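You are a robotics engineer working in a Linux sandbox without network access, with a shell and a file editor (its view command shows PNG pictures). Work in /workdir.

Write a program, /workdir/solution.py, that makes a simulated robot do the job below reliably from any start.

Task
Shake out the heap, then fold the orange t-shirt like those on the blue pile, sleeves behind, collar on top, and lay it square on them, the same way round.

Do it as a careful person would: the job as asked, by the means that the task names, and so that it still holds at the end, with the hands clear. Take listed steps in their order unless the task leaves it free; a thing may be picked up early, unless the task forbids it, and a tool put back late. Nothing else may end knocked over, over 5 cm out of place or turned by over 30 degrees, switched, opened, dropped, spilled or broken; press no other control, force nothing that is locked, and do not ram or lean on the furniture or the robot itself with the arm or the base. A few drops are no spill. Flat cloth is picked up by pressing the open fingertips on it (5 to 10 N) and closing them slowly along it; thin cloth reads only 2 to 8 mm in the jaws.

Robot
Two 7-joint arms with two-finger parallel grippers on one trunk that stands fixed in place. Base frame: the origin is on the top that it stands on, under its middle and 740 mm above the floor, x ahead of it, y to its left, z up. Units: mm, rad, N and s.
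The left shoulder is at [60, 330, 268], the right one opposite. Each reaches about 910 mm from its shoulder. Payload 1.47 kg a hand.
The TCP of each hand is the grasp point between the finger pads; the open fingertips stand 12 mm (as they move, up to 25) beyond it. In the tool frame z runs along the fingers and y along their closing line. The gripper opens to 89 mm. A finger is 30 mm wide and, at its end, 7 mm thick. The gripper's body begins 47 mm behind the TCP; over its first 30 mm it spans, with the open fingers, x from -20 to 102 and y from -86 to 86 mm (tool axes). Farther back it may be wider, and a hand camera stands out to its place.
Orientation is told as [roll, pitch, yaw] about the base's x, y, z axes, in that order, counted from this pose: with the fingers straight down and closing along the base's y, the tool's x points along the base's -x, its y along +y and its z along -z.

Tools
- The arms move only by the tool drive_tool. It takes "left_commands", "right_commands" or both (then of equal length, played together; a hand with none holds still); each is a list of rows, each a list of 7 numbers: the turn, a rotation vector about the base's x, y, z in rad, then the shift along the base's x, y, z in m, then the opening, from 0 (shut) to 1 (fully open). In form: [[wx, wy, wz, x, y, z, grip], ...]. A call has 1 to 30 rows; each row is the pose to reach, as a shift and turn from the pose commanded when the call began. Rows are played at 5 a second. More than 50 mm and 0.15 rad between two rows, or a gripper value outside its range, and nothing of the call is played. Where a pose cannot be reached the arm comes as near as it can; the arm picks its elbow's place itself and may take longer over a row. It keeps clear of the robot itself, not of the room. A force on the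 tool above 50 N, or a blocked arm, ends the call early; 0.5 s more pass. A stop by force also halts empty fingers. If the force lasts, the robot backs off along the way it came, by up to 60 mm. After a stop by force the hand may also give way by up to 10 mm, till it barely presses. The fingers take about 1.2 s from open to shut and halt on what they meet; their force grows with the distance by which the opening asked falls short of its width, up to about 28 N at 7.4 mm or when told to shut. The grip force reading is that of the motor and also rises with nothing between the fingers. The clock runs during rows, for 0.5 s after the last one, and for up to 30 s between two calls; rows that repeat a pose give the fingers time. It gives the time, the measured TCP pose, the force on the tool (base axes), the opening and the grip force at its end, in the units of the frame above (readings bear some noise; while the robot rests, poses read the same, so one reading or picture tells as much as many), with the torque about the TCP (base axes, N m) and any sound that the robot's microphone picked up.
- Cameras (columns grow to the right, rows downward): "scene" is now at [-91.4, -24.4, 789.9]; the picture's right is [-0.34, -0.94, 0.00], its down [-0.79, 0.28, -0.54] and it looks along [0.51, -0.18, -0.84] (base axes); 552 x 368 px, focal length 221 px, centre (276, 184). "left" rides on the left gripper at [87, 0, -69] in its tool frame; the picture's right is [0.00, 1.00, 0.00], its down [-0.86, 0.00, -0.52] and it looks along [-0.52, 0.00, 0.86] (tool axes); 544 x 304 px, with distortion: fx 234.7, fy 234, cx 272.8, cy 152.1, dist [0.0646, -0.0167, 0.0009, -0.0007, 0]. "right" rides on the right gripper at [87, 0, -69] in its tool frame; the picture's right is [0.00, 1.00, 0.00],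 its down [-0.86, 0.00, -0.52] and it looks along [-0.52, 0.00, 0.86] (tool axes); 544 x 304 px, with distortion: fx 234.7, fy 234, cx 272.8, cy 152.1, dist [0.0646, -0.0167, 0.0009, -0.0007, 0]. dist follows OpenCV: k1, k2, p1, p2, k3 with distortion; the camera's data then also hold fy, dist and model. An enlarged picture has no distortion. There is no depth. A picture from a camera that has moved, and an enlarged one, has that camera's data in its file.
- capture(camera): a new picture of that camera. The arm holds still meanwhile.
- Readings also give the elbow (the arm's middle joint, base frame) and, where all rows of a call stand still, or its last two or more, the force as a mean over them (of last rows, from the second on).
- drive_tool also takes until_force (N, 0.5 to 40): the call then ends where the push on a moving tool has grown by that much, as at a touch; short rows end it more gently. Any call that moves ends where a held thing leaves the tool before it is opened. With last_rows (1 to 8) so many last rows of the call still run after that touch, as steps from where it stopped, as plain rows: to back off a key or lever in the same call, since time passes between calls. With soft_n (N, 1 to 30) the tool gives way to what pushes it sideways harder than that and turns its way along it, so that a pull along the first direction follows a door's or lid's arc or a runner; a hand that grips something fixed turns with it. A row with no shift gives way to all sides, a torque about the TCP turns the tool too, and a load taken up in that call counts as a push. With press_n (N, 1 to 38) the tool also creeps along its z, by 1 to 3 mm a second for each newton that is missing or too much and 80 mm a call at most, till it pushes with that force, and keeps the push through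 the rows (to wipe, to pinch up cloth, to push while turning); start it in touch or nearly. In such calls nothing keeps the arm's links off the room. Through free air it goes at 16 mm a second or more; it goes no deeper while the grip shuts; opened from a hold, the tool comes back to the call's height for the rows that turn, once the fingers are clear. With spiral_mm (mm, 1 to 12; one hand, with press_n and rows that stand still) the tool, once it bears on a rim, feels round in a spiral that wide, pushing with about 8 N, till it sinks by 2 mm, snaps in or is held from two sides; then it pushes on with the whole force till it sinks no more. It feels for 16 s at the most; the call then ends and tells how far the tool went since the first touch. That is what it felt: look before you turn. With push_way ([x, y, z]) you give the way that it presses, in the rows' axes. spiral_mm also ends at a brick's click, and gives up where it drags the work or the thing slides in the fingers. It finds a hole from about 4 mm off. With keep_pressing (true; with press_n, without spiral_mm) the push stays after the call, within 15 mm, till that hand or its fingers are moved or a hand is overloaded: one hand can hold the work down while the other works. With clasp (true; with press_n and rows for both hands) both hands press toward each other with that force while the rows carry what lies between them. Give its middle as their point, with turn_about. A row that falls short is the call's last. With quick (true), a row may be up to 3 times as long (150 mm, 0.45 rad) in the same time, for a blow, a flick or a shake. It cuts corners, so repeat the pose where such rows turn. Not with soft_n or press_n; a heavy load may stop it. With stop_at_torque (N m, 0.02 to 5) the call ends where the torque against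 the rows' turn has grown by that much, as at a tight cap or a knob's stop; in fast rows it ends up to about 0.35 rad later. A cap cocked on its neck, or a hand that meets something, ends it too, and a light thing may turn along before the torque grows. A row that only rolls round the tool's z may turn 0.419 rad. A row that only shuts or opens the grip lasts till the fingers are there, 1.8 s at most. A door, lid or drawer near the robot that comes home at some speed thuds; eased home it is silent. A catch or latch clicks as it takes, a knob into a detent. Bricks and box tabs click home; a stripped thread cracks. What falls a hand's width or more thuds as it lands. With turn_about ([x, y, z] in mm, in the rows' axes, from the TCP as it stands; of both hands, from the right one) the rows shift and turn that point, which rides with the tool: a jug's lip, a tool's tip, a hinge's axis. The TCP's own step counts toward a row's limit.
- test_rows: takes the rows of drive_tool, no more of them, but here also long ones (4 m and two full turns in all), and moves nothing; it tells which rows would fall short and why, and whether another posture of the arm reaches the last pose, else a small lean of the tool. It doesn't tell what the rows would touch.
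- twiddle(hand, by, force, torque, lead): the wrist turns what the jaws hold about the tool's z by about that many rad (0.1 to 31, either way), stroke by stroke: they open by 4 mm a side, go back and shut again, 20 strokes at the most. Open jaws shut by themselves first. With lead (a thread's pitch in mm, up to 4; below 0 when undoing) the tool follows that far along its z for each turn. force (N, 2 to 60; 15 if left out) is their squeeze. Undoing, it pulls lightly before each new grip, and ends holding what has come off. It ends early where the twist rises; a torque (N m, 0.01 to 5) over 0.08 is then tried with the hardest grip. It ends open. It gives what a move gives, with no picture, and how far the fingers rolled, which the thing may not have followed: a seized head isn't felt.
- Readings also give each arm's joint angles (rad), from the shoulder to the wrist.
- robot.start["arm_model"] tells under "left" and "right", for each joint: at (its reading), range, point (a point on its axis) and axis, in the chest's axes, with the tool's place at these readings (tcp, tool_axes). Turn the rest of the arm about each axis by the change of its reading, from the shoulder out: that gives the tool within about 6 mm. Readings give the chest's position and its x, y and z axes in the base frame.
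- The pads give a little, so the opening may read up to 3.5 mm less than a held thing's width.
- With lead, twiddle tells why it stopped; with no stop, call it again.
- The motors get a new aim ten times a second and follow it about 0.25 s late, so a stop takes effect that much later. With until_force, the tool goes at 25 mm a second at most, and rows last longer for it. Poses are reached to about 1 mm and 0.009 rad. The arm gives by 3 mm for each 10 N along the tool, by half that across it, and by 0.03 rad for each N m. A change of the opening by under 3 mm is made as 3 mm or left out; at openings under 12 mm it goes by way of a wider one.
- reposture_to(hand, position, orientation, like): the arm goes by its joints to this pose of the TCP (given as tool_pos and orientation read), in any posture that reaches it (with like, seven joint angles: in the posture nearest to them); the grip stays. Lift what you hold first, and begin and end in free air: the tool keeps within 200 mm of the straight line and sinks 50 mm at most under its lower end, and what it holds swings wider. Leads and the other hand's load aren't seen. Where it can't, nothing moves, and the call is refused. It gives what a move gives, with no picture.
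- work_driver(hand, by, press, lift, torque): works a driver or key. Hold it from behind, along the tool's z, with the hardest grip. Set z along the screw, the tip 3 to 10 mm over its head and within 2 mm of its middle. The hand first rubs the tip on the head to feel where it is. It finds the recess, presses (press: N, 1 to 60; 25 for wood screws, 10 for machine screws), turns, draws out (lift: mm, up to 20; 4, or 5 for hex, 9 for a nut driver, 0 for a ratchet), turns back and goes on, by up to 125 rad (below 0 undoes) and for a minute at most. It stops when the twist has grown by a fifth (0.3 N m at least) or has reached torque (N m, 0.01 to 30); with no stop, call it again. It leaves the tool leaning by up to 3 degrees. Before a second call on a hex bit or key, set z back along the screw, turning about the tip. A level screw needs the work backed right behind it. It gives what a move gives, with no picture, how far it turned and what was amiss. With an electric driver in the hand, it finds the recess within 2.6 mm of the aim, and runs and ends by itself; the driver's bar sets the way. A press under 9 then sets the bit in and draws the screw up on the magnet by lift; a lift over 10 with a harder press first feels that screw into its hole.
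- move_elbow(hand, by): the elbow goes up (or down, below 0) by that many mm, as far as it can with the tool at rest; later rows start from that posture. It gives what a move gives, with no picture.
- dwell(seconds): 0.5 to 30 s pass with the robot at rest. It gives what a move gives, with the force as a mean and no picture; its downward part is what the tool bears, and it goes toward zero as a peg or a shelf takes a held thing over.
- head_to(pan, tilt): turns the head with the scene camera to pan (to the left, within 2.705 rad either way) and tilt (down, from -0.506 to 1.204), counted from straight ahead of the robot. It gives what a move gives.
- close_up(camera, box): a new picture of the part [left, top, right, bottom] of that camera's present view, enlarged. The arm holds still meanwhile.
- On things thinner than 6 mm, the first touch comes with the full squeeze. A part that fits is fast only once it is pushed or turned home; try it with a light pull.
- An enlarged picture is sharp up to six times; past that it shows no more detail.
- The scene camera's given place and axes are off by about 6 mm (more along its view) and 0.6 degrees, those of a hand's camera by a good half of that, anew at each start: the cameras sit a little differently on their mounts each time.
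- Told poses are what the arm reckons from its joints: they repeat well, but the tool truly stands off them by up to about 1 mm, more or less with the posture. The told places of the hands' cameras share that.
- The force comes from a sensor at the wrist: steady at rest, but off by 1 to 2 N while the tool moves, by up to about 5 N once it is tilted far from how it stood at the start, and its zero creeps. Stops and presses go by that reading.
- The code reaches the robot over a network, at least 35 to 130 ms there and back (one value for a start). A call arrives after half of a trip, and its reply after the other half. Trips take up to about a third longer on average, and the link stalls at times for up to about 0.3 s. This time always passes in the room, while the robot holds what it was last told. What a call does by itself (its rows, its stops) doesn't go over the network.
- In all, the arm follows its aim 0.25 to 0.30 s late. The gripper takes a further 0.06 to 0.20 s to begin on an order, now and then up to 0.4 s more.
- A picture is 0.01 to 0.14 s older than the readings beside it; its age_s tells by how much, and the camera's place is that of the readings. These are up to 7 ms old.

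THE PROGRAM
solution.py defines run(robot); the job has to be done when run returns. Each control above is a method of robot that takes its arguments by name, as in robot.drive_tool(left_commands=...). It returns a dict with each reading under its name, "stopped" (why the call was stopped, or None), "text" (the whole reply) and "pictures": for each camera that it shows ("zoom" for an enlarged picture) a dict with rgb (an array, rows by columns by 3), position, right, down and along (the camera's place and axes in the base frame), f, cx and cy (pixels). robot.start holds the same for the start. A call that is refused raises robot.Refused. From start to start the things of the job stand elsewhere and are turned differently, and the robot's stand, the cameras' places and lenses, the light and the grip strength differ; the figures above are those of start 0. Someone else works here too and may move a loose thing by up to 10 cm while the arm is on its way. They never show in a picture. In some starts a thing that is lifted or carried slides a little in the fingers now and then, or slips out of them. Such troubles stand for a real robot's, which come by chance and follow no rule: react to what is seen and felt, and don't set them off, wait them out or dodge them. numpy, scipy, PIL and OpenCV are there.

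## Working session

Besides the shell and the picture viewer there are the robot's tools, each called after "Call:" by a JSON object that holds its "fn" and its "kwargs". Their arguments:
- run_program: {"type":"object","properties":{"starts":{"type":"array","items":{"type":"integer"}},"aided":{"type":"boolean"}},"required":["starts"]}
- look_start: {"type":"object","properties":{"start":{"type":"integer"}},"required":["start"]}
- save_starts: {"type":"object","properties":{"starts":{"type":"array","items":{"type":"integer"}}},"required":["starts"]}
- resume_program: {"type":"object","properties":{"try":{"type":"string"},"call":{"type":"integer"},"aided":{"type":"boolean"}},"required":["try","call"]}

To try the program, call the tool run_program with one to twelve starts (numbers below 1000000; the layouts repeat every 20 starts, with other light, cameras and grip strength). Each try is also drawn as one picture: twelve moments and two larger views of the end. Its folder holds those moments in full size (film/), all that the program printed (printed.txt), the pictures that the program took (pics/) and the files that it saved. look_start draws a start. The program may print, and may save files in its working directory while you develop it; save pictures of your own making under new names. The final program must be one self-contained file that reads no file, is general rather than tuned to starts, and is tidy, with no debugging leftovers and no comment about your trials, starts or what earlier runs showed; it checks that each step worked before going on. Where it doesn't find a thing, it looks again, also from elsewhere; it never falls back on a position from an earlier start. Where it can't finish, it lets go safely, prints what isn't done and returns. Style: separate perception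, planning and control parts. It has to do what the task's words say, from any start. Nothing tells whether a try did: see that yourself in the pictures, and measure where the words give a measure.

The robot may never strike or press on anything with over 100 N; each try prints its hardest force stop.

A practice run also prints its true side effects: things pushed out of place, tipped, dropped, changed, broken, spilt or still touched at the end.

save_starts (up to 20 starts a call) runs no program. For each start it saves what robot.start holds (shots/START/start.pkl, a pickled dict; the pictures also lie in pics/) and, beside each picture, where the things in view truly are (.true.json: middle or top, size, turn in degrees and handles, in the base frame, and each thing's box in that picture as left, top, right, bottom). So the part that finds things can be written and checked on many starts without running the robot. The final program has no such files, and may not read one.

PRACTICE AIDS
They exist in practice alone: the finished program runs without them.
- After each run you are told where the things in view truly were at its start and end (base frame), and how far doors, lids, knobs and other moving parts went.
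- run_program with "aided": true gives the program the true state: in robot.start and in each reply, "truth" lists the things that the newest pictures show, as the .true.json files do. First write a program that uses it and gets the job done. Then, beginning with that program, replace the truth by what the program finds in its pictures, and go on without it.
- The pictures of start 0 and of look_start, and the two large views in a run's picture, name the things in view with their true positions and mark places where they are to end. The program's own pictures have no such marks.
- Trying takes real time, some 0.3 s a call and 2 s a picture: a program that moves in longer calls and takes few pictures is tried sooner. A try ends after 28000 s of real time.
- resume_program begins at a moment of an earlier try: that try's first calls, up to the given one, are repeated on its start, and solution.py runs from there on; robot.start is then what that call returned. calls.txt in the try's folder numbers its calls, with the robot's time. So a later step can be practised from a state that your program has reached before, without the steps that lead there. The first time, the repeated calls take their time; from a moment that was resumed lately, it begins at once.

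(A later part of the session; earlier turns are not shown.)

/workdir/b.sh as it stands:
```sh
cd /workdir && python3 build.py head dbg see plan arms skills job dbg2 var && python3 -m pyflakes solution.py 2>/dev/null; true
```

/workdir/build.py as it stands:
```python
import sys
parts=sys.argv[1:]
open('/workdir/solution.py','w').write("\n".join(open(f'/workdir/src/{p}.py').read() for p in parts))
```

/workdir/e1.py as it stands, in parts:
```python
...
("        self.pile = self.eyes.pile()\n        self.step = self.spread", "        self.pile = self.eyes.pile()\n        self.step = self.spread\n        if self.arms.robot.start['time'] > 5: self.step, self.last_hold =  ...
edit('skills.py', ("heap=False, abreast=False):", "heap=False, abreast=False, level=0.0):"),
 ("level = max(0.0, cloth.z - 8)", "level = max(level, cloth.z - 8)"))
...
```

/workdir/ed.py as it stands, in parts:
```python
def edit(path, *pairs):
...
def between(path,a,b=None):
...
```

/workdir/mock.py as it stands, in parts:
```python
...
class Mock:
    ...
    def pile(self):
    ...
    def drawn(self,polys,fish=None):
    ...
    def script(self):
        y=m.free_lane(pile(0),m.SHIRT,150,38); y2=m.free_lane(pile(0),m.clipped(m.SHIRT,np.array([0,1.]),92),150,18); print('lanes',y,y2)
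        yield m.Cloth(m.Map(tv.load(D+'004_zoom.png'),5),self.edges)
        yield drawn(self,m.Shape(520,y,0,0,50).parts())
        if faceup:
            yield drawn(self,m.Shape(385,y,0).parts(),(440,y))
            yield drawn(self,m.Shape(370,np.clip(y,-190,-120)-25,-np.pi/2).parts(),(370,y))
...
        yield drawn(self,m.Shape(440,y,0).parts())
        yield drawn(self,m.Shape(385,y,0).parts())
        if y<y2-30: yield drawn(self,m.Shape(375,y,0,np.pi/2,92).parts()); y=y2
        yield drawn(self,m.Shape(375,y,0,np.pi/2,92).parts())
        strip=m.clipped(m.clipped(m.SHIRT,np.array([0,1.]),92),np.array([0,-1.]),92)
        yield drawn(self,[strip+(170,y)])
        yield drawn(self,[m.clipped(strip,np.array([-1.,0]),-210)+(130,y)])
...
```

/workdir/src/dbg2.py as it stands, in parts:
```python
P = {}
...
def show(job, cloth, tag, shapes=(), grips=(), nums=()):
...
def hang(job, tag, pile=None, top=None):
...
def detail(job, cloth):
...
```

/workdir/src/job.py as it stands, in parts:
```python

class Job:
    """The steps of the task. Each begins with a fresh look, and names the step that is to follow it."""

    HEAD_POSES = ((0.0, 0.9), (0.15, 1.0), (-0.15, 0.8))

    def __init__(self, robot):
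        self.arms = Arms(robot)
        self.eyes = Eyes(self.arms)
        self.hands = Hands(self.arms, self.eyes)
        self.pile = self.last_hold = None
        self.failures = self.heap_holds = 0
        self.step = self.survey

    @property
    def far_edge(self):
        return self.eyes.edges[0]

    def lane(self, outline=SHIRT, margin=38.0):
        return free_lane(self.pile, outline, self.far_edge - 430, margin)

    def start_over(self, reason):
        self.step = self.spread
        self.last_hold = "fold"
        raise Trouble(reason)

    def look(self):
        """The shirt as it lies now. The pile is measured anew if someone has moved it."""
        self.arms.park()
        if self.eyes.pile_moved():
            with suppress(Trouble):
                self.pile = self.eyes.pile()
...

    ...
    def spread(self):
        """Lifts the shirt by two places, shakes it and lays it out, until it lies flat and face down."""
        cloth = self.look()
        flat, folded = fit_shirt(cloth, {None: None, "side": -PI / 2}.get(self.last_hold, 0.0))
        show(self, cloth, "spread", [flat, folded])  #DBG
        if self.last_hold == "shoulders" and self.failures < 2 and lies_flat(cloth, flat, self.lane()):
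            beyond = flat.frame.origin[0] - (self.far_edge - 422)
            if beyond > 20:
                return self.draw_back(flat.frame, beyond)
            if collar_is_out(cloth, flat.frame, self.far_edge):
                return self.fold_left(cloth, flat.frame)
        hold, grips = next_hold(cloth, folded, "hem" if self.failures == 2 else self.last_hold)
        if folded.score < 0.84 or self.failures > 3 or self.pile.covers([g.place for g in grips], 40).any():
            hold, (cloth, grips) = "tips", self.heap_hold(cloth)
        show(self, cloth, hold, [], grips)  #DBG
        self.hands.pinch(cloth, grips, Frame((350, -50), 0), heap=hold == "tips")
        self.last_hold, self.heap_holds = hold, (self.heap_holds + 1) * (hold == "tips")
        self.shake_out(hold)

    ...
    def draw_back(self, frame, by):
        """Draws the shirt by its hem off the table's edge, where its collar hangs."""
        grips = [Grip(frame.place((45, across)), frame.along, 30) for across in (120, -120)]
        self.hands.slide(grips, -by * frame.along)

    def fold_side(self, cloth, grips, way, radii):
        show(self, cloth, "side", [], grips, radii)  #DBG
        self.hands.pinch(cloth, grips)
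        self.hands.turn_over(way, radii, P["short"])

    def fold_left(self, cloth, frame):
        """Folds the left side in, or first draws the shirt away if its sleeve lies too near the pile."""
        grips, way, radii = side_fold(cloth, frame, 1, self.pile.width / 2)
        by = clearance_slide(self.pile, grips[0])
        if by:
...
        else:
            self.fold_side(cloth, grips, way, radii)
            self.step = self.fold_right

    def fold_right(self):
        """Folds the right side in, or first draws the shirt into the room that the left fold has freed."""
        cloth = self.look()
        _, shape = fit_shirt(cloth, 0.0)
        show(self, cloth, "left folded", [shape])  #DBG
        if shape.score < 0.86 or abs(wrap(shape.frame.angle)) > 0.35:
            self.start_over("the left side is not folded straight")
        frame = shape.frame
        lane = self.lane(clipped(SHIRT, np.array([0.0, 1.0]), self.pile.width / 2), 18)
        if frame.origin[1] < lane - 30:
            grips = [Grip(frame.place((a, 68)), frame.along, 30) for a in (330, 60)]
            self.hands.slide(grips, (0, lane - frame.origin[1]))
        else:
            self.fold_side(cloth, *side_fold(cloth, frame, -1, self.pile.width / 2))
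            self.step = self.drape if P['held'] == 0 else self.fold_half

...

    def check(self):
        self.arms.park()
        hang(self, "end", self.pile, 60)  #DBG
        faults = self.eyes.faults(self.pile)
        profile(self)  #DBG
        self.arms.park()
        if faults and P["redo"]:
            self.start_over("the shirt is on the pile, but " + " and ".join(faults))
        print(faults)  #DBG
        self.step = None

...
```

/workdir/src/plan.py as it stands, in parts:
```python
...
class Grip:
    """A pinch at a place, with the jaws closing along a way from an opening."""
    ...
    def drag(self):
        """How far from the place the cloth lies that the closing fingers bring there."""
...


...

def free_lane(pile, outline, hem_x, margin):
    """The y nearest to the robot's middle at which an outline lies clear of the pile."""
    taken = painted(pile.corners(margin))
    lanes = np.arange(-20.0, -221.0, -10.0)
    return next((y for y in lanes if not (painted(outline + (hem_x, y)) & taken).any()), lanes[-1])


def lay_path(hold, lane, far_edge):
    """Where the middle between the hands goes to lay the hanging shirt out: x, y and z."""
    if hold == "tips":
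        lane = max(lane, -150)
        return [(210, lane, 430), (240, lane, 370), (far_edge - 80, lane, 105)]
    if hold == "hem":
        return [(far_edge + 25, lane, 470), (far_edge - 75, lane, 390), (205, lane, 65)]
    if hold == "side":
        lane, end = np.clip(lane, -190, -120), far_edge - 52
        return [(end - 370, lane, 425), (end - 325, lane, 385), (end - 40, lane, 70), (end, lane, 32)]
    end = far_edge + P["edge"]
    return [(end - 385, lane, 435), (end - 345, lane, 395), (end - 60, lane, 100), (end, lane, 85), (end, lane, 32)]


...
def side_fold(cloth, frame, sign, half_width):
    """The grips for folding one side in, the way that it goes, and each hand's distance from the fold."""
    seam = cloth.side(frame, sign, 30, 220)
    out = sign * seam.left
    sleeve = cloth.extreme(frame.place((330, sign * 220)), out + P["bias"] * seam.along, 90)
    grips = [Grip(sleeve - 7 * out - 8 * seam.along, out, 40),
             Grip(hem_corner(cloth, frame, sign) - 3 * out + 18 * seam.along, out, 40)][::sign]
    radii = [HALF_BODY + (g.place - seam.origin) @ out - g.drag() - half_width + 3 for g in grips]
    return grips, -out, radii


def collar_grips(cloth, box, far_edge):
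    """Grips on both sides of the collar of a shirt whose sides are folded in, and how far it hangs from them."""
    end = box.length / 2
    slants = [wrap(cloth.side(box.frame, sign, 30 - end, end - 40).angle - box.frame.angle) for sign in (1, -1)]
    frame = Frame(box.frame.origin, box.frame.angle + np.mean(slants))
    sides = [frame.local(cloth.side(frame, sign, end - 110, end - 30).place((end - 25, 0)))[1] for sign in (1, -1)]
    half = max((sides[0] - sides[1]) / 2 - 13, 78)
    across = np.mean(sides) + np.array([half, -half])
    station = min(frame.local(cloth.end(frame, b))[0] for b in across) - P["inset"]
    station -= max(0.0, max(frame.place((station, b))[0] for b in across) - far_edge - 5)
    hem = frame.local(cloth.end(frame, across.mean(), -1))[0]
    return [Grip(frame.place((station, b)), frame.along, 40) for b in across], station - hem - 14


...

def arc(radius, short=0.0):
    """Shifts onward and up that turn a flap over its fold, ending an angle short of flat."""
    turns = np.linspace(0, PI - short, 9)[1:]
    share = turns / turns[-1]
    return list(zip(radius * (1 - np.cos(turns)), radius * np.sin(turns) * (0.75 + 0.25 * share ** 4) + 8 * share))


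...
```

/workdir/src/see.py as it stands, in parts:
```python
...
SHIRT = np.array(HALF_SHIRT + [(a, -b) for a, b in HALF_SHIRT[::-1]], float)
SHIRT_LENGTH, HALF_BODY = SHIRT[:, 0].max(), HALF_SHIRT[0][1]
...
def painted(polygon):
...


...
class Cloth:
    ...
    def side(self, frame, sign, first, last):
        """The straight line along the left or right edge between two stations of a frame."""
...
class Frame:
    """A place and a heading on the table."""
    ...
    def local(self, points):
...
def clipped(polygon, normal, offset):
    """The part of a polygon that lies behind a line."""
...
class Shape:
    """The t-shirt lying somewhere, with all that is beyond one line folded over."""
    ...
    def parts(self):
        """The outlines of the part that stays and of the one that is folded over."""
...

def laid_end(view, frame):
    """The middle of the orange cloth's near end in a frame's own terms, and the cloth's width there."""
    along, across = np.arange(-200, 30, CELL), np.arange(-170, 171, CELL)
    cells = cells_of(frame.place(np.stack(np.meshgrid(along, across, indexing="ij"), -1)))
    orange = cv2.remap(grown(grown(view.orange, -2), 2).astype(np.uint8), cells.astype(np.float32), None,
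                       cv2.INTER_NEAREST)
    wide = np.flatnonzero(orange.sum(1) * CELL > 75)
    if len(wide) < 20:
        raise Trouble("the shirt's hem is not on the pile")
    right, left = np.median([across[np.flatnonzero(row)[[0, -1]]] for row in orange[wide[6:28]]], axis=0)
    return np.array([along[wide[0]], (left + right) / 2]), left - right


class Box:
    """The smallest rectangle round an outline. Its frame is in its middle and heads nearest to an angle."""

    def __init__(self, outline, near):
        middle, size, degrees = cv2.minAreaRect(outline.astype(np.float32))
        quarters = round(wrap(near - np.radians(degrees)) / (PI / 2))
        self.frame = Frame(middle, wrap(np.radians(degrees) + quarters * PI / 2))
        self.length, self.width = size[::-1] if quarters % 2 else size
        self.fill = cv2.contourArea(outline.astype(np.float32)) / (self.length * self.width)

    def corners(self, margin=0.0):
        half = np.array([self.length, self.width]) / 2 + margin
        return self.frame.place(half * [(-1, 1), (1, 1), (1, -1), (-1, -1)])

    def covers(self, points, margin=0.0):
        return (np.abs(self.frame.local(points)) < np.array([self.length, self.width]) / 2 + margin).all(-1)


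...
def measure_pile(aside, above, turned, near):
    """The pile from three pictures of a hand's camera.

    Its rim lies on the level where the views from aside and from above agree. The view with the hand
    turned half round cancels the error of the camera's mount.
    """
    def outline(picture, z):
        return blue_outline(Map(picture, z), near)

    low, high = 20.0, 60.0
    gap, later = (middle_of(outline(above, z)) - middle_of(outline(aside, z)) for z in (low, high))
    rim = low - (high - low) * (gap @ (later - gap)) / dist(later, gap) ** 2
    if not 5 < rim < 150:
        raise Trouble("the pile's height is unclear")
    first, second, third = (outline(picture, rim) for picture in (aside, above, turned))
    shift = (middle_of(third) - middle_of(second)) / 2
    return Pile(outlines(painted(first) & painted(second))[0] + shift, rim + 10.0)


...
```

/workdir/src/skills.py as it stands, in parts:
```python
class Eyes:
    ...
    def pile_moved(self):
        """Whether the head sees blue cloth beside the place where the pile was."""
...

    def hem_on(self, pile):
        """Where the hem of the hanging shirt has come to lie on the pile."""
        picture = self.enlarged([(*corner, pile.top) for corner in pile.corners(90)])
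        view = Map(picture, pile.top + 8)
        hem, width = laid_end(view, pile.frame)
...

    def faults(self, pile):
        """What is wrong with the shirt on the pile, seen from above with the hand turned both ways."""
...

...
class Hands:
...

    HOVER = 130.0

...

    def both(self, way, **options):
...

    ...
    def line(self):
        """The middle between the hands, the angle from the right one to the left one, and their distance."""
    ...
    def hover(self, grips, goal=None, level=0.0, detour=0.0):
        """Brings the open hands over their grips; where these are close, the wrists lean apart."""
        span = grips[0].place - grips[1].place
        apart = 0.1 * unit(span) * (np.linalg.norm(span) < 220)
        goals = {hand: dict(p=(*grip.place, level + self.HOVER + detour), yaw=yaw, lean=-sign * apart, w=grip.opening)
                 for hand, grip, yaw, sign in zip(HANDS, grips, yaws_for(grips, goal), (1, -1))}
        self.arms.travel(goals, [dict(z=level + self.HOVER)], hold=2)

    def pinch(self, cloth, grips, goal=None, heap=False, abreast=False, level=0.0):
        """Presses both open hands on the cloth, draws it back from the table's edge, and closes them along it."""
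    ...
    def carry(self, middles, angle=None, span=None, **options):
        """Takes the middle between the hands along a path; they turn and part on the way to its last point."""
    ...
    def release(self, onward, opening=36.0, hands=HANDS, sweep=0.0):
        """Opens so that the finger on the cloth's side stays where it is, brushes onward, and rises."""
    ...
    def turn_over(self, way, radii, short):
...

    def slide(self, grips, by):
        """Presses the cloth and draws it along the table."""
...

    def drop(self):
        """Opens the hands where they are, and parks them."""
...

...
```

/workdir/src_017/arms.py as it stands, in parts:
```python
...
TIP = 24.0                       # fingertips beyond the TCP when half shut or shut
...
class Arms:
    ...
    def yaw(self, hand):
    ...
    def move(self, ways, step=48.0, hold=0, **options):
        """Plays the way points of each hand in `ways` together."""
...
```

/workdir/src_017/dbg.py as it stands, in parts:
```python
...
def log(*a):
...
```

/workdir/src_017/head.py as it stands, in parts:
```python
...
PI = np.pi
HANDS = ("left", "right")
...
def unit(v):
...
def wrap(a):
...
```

Call:
{"fn": "run_program", "kwargs": {"starts": [6,26,46,66,86,106], "aided": true}}

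```text
start 6: the program ran to its end; ended at 61 s after 30 calls; force stops 0; side effects: none; picture: runs/020_start6/film.png
truly, at the start (base frame, mm): orange t-shirt middle [392.0, -119.0, 32.0], its own corners (two of the hem, then the upper outer ends) [[471.0, -115.0, 1.0], [399.0, -124.0, 1.0], [343.0, -21.0, 1.0], [447.0, -196.0, 1.0]], the middle of its top edge [308.0, -97.0, 5.0], 20% lying open
truly, at the end (base frame, mm): orange t-shirt middle [392.0, -119.0, 32.0], its own corners (two of the hem, then the upper outer ends) [[471.0, -115.0, 1.0], [399.0, -124.0, 1.0], [343.0, -21.0, 1.0], [447.0, -196.0, 1.0]], the middle of its top edge [308.0, -97.0, 5.0], 20% lying open; folded blue t-shirt middle [446.0, 333.0, 31.0], turned 90.0 degrees; folded blue t-shirt middle [436.0, 330.0, 10.0], turned 88.0 degrees

start 26: the program ran to its end; ended at 58 s after 30 calls; force stops 0; side effects: none; picture: runs/020_start26/film.png
truly, at the start (base frame, mm): orange t-shirt middle [392.0, -119.0, 32.0], its own corners (two of the hem, then the upper outer ends) [[471.0, -115.0, 1.0], [399.0, -124.0, 1.0], [343.0, -21.0, 1.0], [447.0, -196.0, 1.0]], the middle of its top edge [308.0, -97.0, 5.0], 20% lying open
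truly, at the end (base frame, mm): orange t-shirt middle [392.0, -119.0, 32.0], its own corners (two of the hem, then the upper outer ends) [[471.0, -115.0, 1.0], [399.0, -124.0, 1.0], [343.0, -21.0, 1.0], [447.0, -196.0, 1.0]], the middle of its top edge [308.0, -97.0, 5.0], 20% lying open; folded blue t-shirt middle [446.0, 333.0, 31.0], turned 90.0 degrees; folded blue t-shirt middle [436.0, 330.0, 10.0], turned 88.0 degrees

start 46: the program ran to its end; ended at 58 s after 30 calls; force stops 0; side effects: none; picture: runs/020_start46/film.png
truly, at the start (base frame, mm): orange t-shirt middle [392.0, -119.0, 32.0], its own corners (two of the hem, then the upper outer ends) [[471.0, -115.0, 1.0], [399.0, -124.0, 1.0], [343.0, -21.0, 1.0], [447.0, -196.0, 1.0]], the middle of its top edge [308.0, -97.0, 5.0], 20% lying open
truly, at the end (base frame, mm): orange t-shirt middle [392.0, -119.0, 32.0], its own corners (two of the hem, then the upper outer ends) [[471.0, -115.0, 1.0], [399.0, -124.0, 1.0], [343.0, -21.0, 1.0], [447.0, -196.0, 1.0]], the middle of its top edge [308.0, -97.0, 5.0], 20% lying open; folded blue t-shirt middle [446.0, 333.0, 31.0], turned 90.0 degrees; folded blue t-shirt middle [436.0, 330.0, 10.0], turned 88.0 degrees; yellow dish towel middle [181.0, 691.0, 29.0], its own corners [[67.0, 745.0, 6.0], [165.0, 699.0, 1.0], [259.0, 643.0, 1.0], [150.0, 630.0, 1.0]], 16% lying open

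start 66: the program ran to its end; ended at 57 s after 30 calls; force stops 0; side effects: none; picture: runs/020_start66/film.png
truly, at the start (base frame, mm): orange t-shirt middle [392.0, -119.0, 32.0], its own corners (two of the hem, then the upper outer ends) [[471.0, -115.0, 1.0], [399.0, -124.0, 1.0], [343.0, -21.0, 1.0], [447.0, -196.0, 1.0]], the middle of its top edge [308.0, -97.0, 5.0], 20% lying open
truly, at the end (base frame, mm): orange t-shirt middle [392.0, -119.0, 32.0], its own corners (two of the hem, then the upper outer ends) [[471.0, -115.0, 1.0], [399.0, -124.0, 1.0], [343.0, -21.0, 1.0], [447.0, -196.0, 1.0]], the middle of its top edge [308.0, -97.0, 5.0], 20% lying open; folded blue t-shirt middle [446.0, 333.0, 31.0], turned 90.0 degrees; folded blue t-shirt middle [436.0, 330.0, 10.0], turned 88.0 degrees; yellow dish towel middle [180.0, 691.0, 29.0], its own corners [[67.0, 745.0, 6.0], [165.0, 699.0, 1.0], [259.0, 643.0, 1.0], [150.0, 630.0, 1.0]], 16% lying open

start 86: the program ran to its end; ended at 60 s after 30 calls; force stops 0; side effects: none; picture: runs/020_start86/film.png
truly, at the start (base frame, mm): orange t-shirt middle [392.0, -119.0, 32.0], its own corners (two of the hem, then the upper outer ends) [[471.0, -115.0, 1.0], [399.0, -124.0, 1.0], [343.0, -21.0, 1.0], [447.0, -196.0, 1.0]], the middle of its top edge [308.0, -97.0, 5.0], 20% lying open
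truly, at the end (base frame, mm): orange t-shirt middle [392.0, -119.0, 32.0], its own corners (two of the hem, then the upper outer ends) [[471.0, -115.0, 1.0], [399.0, -124.0, 1.0], [343.0, -21.0, 1.0], [447.0, -196.0, 1.0]], the middle of its top edge [308.0, -97.0, 5.0], 20% lying open; folded blue t-shirt middle [446.0, 333.0, 31.0], turned 90.0 degrees; folded blue t-shirt middle [436.0, 330.0, 10.0], turned 88.0 degrees; yellow dish towel middle [180.0, 691.0, 29.0], its own corners [[67.0, 745.0, 6.0], [165.0, 699.0, 1.0], [259.0, 643.0, 1.0], [150.0, 630.0, 1.0]], 16% lying open

start 106: the program ran to its end; ended at 57 s after 30 calls; force stops 0; side effects: none; picture: runs/020_start106/film.png
truly, at the start (base frame, mm): orange t-shirt middle [392.0, -119.0, 32.0], its own corners (two of the hem, then the upper outer ends) [[471.0, -115.0, 1.0], [399.0, -124.0, 1.0], [343.0, -21.0, 1.0], [447.0, -196.0, 1.0]], the middle of its top edge [308.0, -97.0, 5.0], 20% lying open
truly, at the end (base frame, mm): orange t-shirt middle [392.0, -119.0, 32.0], its own corners (two of the hem, then the upper outer ends) [[471.0, -115.0, 1.0], [399.0, -124.0, 1.0], [343.0, -21.0, 1.0], [447.0, -196.0, 1.0]], the middle of its top edge [308.0, -97.0, 5.0], 20% lying open; folded blue t-shirt middle [446.0, 333.0, 31.0], turned 90.0 degrees; folded blue t-shirt middle [436.0, 330.0, 10.0], turned 88.0 degrees; yellow dish towel middle [181.0, 691.0, 29.0], its own corners [[67.0, 745.0, 6.0], [165.0, 699.0, 1.0], [259.0, 643.0, 1.0], [150.0, 630.0, 1.0]], 16% lying open
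```

```bash
cd /workdir && sh b.sh; cat > rt.py <<'EOF'
import sys,re,glob,numpy as np
for f in sorted(glob.glob('/workdir/runs/%s_*/log.txt'%sys.argv[1]),key=lambda f:int(re.findall(r'start(\d+)',f)[0])):
    print(f)
    for case in open(f).read().split('CASE')[1:]:
        L=case.split('\n'); out=[L[0]]
        for l in L[1:]:
            if 'REFUSED' in l or 'TROUBLE' in l: out.append(l[2:16])
            if 'drive_tool' in l:
                s=''
                for m in re.finditer(r'\|(\w) (-?\d+ -?\d+ -?\d+) F ([^w]*) w\S+ q ([-0-9. ]+)',l):
                    q=[float(v) for v in m.group(4).split()]; F=np.linalg.norm([float(v) for v in m.group(3).split()])
                    s+=f'{m.group(1)} b{-np.sin(q[1])*np.cos(q[0]):.2f} q3 {q[2]} F{F:.0f} '
                out.append(s)
        print('|'.join(out[:5]))
EOF
python3 rt.py 020
```

```text
/workdir/runs/020_start6/log.txt
 172 0|l b0.62 q3 0.8 F0 r b0.62 q3 0.8 F0 |l b0.38 q3 1.1 F0 r b0.38 q3 1.1 F0 |l b0.55 q3 0.8 F0 r b0.55 q3 0.8 F1 |l b0.63 q3 0.7 F0 r b0.63 q3 0.7 F0 
 172 -45|l b0.52 q3 0.8 F0 r b0.62 q3 0.7 F0 |l b0.20 q3 1.2 F0 r b0.42 q3 0.7 F0 |l b0.47 q3 0.9 F0 r b0.52 q3 0.6 F1 |l b0.55 q3 0.7 F0 r b0.54 q3 0.5 F0 
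 172 -90|l b0.24 q3 0.6 F0 r b0.54 q3 0.6 F1 |l b-0.00 q3 0.7 F0 r b0.44 q3 0.7 F0 |l b0.17 q3 0.6 F0 r b0.55 q3 0.6 F0 |l b0.34 q3 0.5 F1 r b0.55 q3 0.5 F1 
/workdir/runs/020_start26/log.txt
 200 0|l b0.62 q3 0.8 F0 r b0.70 q3 0.9 F0 |l b0.29 q3 1.0 F0 r b0.39 q3 1.3 F0 |l b0.47 q3 0.8 F0 r b0.56 q3 0.9 F0 |l b0.63 q3 0.6 F0 r b0.72 q3 0.7 F0 
 200 -45|l b0.46 q3 0.8 F0 r b0.54 q3 0.6 F0 |l b0.10 q3 1.1 F0 r b0.36 q3 0.8 F0 |l b0.38 q3 0.8 F0 r b0.54 q3 0.6 F0 |l b0.47 q3 0.7 F0 r b0.55 q3 0.5 F0 
 200 -90|l b0.26 q3 0.7 F0 r b0.64 q3 0.8 F0 |l b-0.09 q3 0.8 F0 r b0.46 q3 0.8 F0 |l b0.18 q3 0.7 F0 r b0.56 q3 0.6 F0 |l b0.27 q3 0.6 F0 r b0.56 q3 0.5 F0 
/workdir/runs/020_start46/log.txt
 228 0|l b0.54 q3 0.7 F0 r b0.64 q3 0.8 F0 |l b0.20 q3 1.0 F0 r b0.29 q3 1.2 F0 |l b0.39 q3 0.8 F0 r b0.48 q3 0.9 F0 |l b0.56 q3 0.6 F0 r b0.64 q3 0.7 F0 
 228 -45|l b0.37 q3 0.7 F0 r b0.72 q3 0.9 F0 |l b0.00 q3 1.0 F0 r b0.48 q3 1.2 F0 |l b0.29 q3 0.8 F0 r b0.64 q3 0.9 F0 |l b0.47 q3 0.7 F0 r b0.64 q3 0.7 F0 
 228 -90|l b0.17 q3 0.6 F1 r b0.64 q3 0.8 F0 |l b-0.09 q3 0.6 F0 r b0.47 q3 0.7 F0 |l b0.09 q3 0.6 F0 r b0.56 q3 0.6 F0 |l b0.27 q3 0.6 F0 r b0.56 q3 0.5 F1 
/workdir/runs/020_start66/log.txt
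 172 0|l b0.62 q3 0.8 F0 r b0.62 q3 0.8 F0 |l b0.36 q3 1.0 F0 r b0.36 q3 1.0 F0 |l b0.62 q3 0.7 F0 r b0.62 q3 0.7 F0 |l b0.63 q3 0.6 F0 r b0.63 q3 0.6 F0 
 172 -45|l b0.62 q3 0.9 F0 r b0.54 q3 0.7 F0 |l b0.29 q3 1.2 F0 r b0.42 q3 0.7 F0 |l b0.55 q3 0.9 F0 r b0.54 q3 0.6 F1 |l b0.63 q3 0.7 F0 r b0.55 q3 0.5 F0 
 172 -90|l b0.42 q3 0.8 F0 r b0.54 q3 0.6 F0 |l b0.00 q3 1.0 F0 r b0.44 q3 0.7 F0 |l b0.28 q3 0.8 F0 r b0.55 q3 0.5 F1 |l b0.46 q3 0.7 F0 r b0.55 q3 0.5 F0 
/workdir/runs/020_start86/log.txt
 200 0|l b0.62 q3 0.7 F0 r b0.70 q3 0.8 F0 |l b0.28 q3 0.9 F0 r b0.39 q3 1.1 F0 |l b0.55 q3 0.7 F0 r b0.64 q3 0.9 F0 |l b0.55 q3 0.6 F1 r b0.64 q3 0.7 F0 
 200 -45|l b0.54 q3 0.8 F0 r b0.54 q3 0.6 F0 |l b0.20 q3 1.1 F0 r b0.36 q3 0.7 F0 |l b0.38 q3 0.8 F0 r b0.54 q3 0.5 F0 |l b0.55 q3 0.7 F0 r b0.55 q3 0.5 F1 
 200 -90|l b0.34 q3 0.7 F0 r b0.64 q3 0.8 F0 |l b-0.00 q3 0.8 F0 r b0.47 q3 0.8 F0 |l b0.19 q3 0.7 F0 r b0.56 q3 0.6 F0 |l b0.36 q3 0.6 F0 r b0.56 q3 0.5 F0 
/workdir/runs/020_start106/log.txt
 228 0|l b0.64 q3 0.8 F0 r b0.64 q3 0.8 F0 |l b0.30 q3 1.1 F0 r b0.30 q3 1.1 F0 |l b0.56 q3 0.9 F0 r b0.56 q3 0.9 F0 |l b0.64 q3 0.7 F0 r b0.64 q3 0.7 F1 
 228 -45|l b0.46 q3 0.7 F0 r b0.64 q3 0.8 F1 |l b0.10 q3 0.9 F0 r b0.38 q3 0.9 F0 |l b0.29 q3 0.8 F0 r b0.56 q3 0.7 F0 |l b0.47 q3 0.6 F0 r b0.64 q3 0.6 F1 
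 228 -90|l b0.26 q3 0.6 F0 r b0.64 q3 0.8 F0 |l b-0.09 q3 0.7 F0 r b0.48 q3 0.8 F1 |l b0.18 q3 0.6 F0 r b0.56 q3 0.6 F1 |l b0.27 q3 0.6 F0 r b0.56 q3 0.5 F1 
```

```bash
cd /workdir && cp -r src src_019 && cat > e4.py <<'EOF'
from ed import edit, between
edit('see.py', (between('see.py','def laid_end','class Box:'),''), ('rim + 10.0)','rim + 14.0)'))
edit('plan.py',
 (between('plan.py','def free_lane','def lay_path'),'''def free_lane(pile, outline, hem_x, margin, angles=(0.0,)):
    """The frame nearest to the robot's middle in which an outline lies clear of the pile."""
    taken = painted(pile.corners(margin))
    frames = [Frame((hem_x, y), angle) for y in np.arange(-10.0, -221.0, -10.0) for angle in angles]
    return next((frame for frame in frames if not (painted(frame.place(outline)) & taken).any()), frames[-1])


'''),
 ('''    radii = [HALF_BODY + (g.place - seam.origin) @ out - g.drag() - half_width + 3 for g in grips]
''','''    radii = [HALF_BODY + (g.place - seam.origin) @ out - g.drag() - half_width + more
             for g, more in zip(grips, (P["narrow"], P["taper"])[::sign])]
'''),
 (between('plan.py','def collar_grips','def arc('),'''def near_grips(cloth, box, inset, opening, least_span):
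    """Grips at both near corners of a partly folded shirt, and how much of it lies beyond them."""
    end = box.length / 2
    slants = [wrap(cloth.side(box.frame, sign, 30 - end, end - 40).angle - box.frame.angle) for sign in (1, -1)]
    frame = Frame(box.frame.origin, box.frame.angle + np.mean(slants))
    sides = [frame.local(cloth.side(frame, sign, 30 - end, 110 - end).place((25 - end, 0)))[1] for sign in (1, -1)]
    half = max(sides[0] - sides[1] - 26, least_span) / 2
    across = np.mean(sides) + np.array([half, -half])
    station = max(frame.local(cloth.end(frame, b, -1))[0] for b in across) + inset
    return [Grip(frame.place((station, b)), frame.along, opening) for b in across], end - station


def stack_path(pile, length):
    """Where the middle between the hands goes to lay the shirt, which hangs from its fold, on the pile."""
    steps = [(-0.92, 1.12), (-0.88, 0.80), (-0.70, 0.73), (-0.48, 0.60), (-0.28, 0.42), (-0.11, 0.22)]
    if P["path"] == "slack": steps = [(-0.92, 1.12), (-0.86, 0.88), (-0.45, 0.42), (-0.11, 0.16)]  #DBG
    steps = np.vstack([np.array(steps) * length, (0.0, P["low"])]) + (length / 2 + P["past"], pile.top + TIP)
    return [(*pile.frame.place((along, 0)), z) for along, z in steps]


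'''))
edit('skills.py',
 (between('skills.py','    def hem_on(','    def faults('),''),
 ('HOVER = 130.0','HOVER = 122.0'),
 ('''where these are close, the wrists lean apart."""''','''where these are close, the hands keep and lean apart."""'''),
 ('''        apart = 0.1 * unit(span) * (np.linalg.norm(span) < 220)
        goals = {hand: dict(p=(*grip.place, level + self.HOVER + detour), yaw=yaw, lean=-sign * apart, w=grip.opening)
''','''        apart = unit(span) * np.clip((220 - np.linalg.norm(span)) / 50, 0, 1.3)
        goals = {hand: dict(p=(*(grip.place + 15 * sign * apart), level + self.HOVER + detour), yaw=yaw,
                            lean=-0.1 * sign * apart, w=grip.opening)
'''),
 (between('skills.py','    def slide(','    def drop('),'''    def slide(self, frame, goal, places):
        """Presses the cloth at two places of its frame and draws it along the table into another frame."""
        self.hover([Grip(place, frame.along, 30) for place in frame.place(places)])
        self.both([dict(z=70), dict(z=TIP + 16), dict(z=TIP + 6)], step=60)
        turn = wrap(goal.angle - frame.angle)
        self.arms.move({hand: [dict(n=3), dict(p=place, yaw=self.arms.yaw(hand) + turn)]
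                        for hand, place in zip(HANDS, goal.place(places))}, step=20, press_n=4)
        self.both([dict(by=(0, 0, 95))])

'''))
edit('job.py',
 (between('job.py','    def lane(','    def start_over'),'''    @property
    def hem_x(self):
        """Where the hem of the flat shirt is to lie."""
        return self.far_edge - 422

    def lane(self):
        """The y at which the flat shirt lies clear of the pile."""
        return min(free_lane(self.pile, SHIRT, self.hem_x, 38).origin[1], -20.0)

'''),
 ('''            beyond = flat.frame.origin[0] - (self.far_edge - 422)
''','''            beyond = flat.frame.origin[0] - self.hem_x
'''),
 (between('job.py','        grips = [Grip(frame.place((45, across))','    def fold_side'),'''        self.hands.slide(frame, Frame(frame.place((-by, 0)), frame.angle), [(45, 120), (45, -120)])

'''),
 ('''            self.hands.slide([Grip(frame.place((a, -110)), frame.along, 30) for a in (330, 90)], (0, -by - 6))
''','''            self.hands.slide(frame, Frame(frame.origin - (0, by + 6), frame.angle), [(330, -110), (90, -110)])
'''),
 (between('job.py','        lane = self.lane(clipped(','    def check('),'''        outline = clipped(SHIRT, np.array([0.0, 1.0]), self.pile.width / 2)
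        goal = free_lane(self.pile, outline, frame.origin[0], 18, (0.0, -0.08, -0.16))
        if frame.origin[1] < goal.origin[1] - 35:
            self.hands.slide(frame, goal, [(330, 68), (60, 68)])
        else:
            self.fold_side(cloth, *side_fold(cloth, frame, -1, self.pile.width / 2))
            self.step = self.fold_half

    def fold_half(self):
        """Folds the hem up to the shoulders."""
        cloth = self.look()
        box = Box(cloth.outline, 0.0)
        show(self, cloth, "strip", [], [], [box.length, box.width, box.fill * 100])  #DBG
        detail(self, cloth)  #DBG
        if abs(box.width - self.pile.width) > 24 or box.length < 400 or box.fill < 0.86:
            self.start_over("the sides are not folded straight")
        grips, beyond = near_grips(cloth, box, 12, 42, 136)
        radius = beyond - grips[0].drag() - self.pile.length + P["more"]
        show(self, cloth, "half", [], grips, [radius])  #DBG
        self.hands.pinch(cloth, grips, Frame(box.frame.place((150, 0)), box.frame.angle), abreast=True)
        self.hands.turn_over(grips[0].closing, [radius] * 2, 0.1)
        self.step = self.stack

    def stack(self):
        """Lifts the folded shirt by its fold, so that it turns face up, and lays it on the pile, collar first."""
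        cloth = self.look()
        box = Box(cloth.outline, 0.0)
        show(self, cloth, "packet", [], [], [box.length, box.width, box.fill * 100])  #DBG
        detail(self, cloth)  #DBG
        self.pile = self.eyes.pile()
        grips, beyond = near_grips(cloth, box, P["inset"], P["open"], 156)
        show(self, cloth, "stack", [], grips, [beyond])  #DBG
        hands, frame, path = self.hands, self.pile.frame, stack_path(self.pile, box.length)
        hands.pinch(cloth, grips, frame, abreast=True, level=6)
        middle, _, span = hands.line()
        lifted = middle[:2] + grips[0].closing * beyond * 0.5
        hands.carry([(*lifted, TIP + beyond * 0.7), (*lifted, path[0][2])], step=35)
        hang(self, "packet")  #DBG
        if self.eyes.pile_moved():
            self.start_over("the pile was moved")
        hands.carry(path[:1], frame.angle + PI / 2, span + P["taut"], step=30, hold=4)
        hands.carry(path[1:4], step=25)  #DBG
        hang(self, "mid", self.pile); path = path[3:]  #DBG
        hands.carry(path[1:], step=25)
        hang(self, "down", self.pile)  #DBG
        hands.release(frame.along, sweep=P["brush"])
        self.step = self.check

'''),
 ("self.step = self.drape if P['held'] == 0 else self.fold_half","XX") if 0 else ("class Job:","class Job:"))
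EOF
python3 e4.py && cat > src/var.py <<'EOF'
FIRST_RUN = 18
VARIANTS = dict(bias=[0.4], inset=[10, 10, 5, 10, 5, 5], open=[42, 42, 36, 42, 36, 36], low=[18], sweep=[25], taut=[4], brush=[8, 22, 8, 22, 22, 22], short=[0.3], shoulder=[152], redo=[0], steps=[16],
  more=[-5], past=[-15], narrow=[7], taper=[7, 13, 13, 19, 13, 19], path=["slack", "taut", "taut", "taut", "slack", "taut"], resume=["fold_half"], last=["fold"], edge=[0])
EOF
sh b.sh; sed -i '/m.Eyes.hem_on/d' mock.py; python3 - <<'EOF'
s=open('/workdir/mock.py').read()
a=s.index("        y=m.free_lane"); b=s.index("\n",a)
s=s[:a]+"        y=min(-20,m.free_lane(pile(0),m.SHIRT,172,38).origin[1]); g=m.free_lane(pile(0),m.clipped(m.SHIRT,np.array([0,1.]),92),150,18,(0,-0.08,-0.16)); y2=g.origin[1]; print('lanes',y,y2,g.angle)"+s[b:]
s=s.replace("if y<y2-30","if y<y2-35").replace("        else: yield drawn(self,m.Shape(395,y,0).parts())","        yield drawn(self,m.Shape(395,y,0).parts())")
open('/workdir/mock.py','w').write(s)
EOF
for a in "0 401 180 61" "20 346 220 112" "40 405 191 90 f"; do python3 mock.py $a; grep -E 'TROUBLE|Error|File' tmp/mock_start${a%% *}/log.txt | cut -c1-110; done; grep -A40 ' stack ' tmp/mock_start20/log.txt | grep drive | cut -c1-170
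```

```text
lanes -220.0 -30.0 -0.16
[]
mock ok 232.80000000000018
lanes -120.0 -10.0 -0.16
[]
mock ok 232.4000000000002
lanes -170.0 -10.0 -0.08
[]
mock ok 292.4000000000002
[108] drive_tool t=198.9 real=0  |l 350 91 128 F 0.0 0.0 0.0 w42.0 q 0.0 0.0 0.0 0.0 0.0 0.1 2.3 |r 350 -111 128 F 0.0 0.0 0.0 w42.0 q 0.0 0.0 0.0 0.0 0.0 0.1 2.2
[109] drive_tool t=200.3 real=0  |l 350 72 36 F 0.0 0.0 0.0 w42.0 q 0.0 0.0 0.0 0.0 0.0 0.1 2.3 |r 350 -92 36 F 0.0 0.0 0.0 w42.0 q 0.0 0.0 0.0 0.0 0.0 0.1 2.3
[110] drive_tool t=202.5 real=0  |l 350 72 36 F 0.0 0.0 0.0 w4 q 0.0 0.0 0.0 0.0 0.0 0.1 2.3 |r 350 -92 36 F 0.0 0.0 0.0 w4 q 0.0 0.0 0.0 0.0 0.0 0.1 2.3
[111] drive_tool t=205.3 real=0  |l 463 72 330 F 0.0 0.0 0.0 w4 q 0.0 0.0 0.0 0.0 0.0 0.1 2.1 |r 463 -92 330 F 0.0 0.0 0.0 w4 q 0.0 0.0 0.0 0.0 0.0 0.1 2.1
[113] drive_tool t=209.1 real=0  |l 223 248 326 F 0.0 0.0 0.0 w4 q 0.0 0.0 0.0 0.0 0.0 0.6 2.3 |r 271 99 330 F 0.0 0.0 0.0 w4 q 0.0 0.0 0.0 0.0 0.0 0.1 2.3
[114] drive_tool t=211.5 real=0  |l 312 293 207 F 0.0 0.0 0.0 w4 q 0.0 0.0 0.0 0.0 0.0 0.3 2.1 |r 367 138 207 F 0.0 0.0 0.0 w4 q 0.0 0.0 0.0 0.0 0.0 0.1 2.2
[116] drive_tool t=213.7 real=0  |l 411 337 84 F 0.0 0.0 0.0 w4 q 0.0 0.0 0.0 0.0 0.0 0.1 1.9 |r 472 181 84 F 0.0 0.0 0.0 w4 q 0.0 0.0 0.0 0.0 0.0 0.1 2.1
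[118] drive_tool t=216.1 real=0  |l 448 352 193 F 0.0 0.0 0.0 w36.0 q 0.0 0.0 0.0 0.0 0.0 0.1 1.9 |r 509 195 193 F 0.0 0.0 0.0 w36.0 q 0.0 0.0 0.0 0.0 0.0 0.1 2.0
[121] drive_tool t=221.7 real=0  |l 380 480 300 F 0.0 0.0 0.0 w36.0 q 0.0 0.0 0.0 0.0 0.0 0.0 1.5 |r 380 -480 300 F 0.0 0.0 0.0 w36.0 q 0.0 0.0 0.0 0.0 0.0 0.0 0.7
[124] drive_tool t=225.4 real=0  |l 326 168 324 F 0.0 0.0 0.0 w88.8 q 0.0 0.0 0.0 0.0 0.0 0.4 1.8 |r 380 -480 300 F 0.0 0.0 0.0 w36.0 q 0.0 0.0 0.0 0.0 0.0 0.0 0.7
[127] drive_tool t=229.1 real=0  |l 366 272 324 F 0.0 0.0 0.0 w88.8 q 0.0 0.0 0.0 0.0 0.0 0.4 -1.8 |r 380 -480 300 F 0.0 0.0 0.0 w36.0 q 0.0 0.0 0.0 0.0 0.0 0.0 0.7
[130] drive_tool t=232.4 real=0  |l 380 480 300 F 0.0 0.0 0.0 w88.8 q 0.0 0.0 0.0 0.0 0.0 0.0 -1.6 |r 380 -480 300 F 0.0 0.0 0.0 w36.0 q 0.0 0.0 0.0 0.0 0.0 0.0 0.7
```

```bash
cd /workdir && sh b.sh && wc -l src/*.py solution.py && cat src/var.py && ls runs | tail -20
```

```text
   223 src/arms.py
    23 src/dbg.py
    59 src/dbg2.py
    42 src/head.py
   205 src/job.py
   195 src/plan.py
   386 src/see.py
   240 src/skills.py
     3 src/var.py
    25 src/x_clear.py
    24 src/x_common.py
    20 src/x_reach.py
    25 src/x_survey.py
  1384 solution.py
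  2854 total
FIRST_RUN = 18
VARIANTS = dict(bias=[0.4], inset=[10, 10, 5, 10, 5, 5], open=[42, 42, 36, 42, 36, 36], low=[18], sweep=[25], taut=[4], brush=[8, 22, 8, 22, 22, 22], short=[0.3], shoulder=[152], redo=[0], steps=[16],
  more=[-5], past=[-15], narrow=[7], taper=[7, 13, 13, 19, 13, 19], path=["slack", "taut", "taut", "taut", "slack", "taut"], resume=["fold_half"], last=["fold"], edge=[0])
016_start48
017_start132
017_start153
017_start167
017_start196
017_start209
017_start222
018_start153
019_start132
019_start156
019_start173
019_start180
019_start218
019_start223
020_start106
020_start26
020_start46
020_start6
020_start66
020_start86
```

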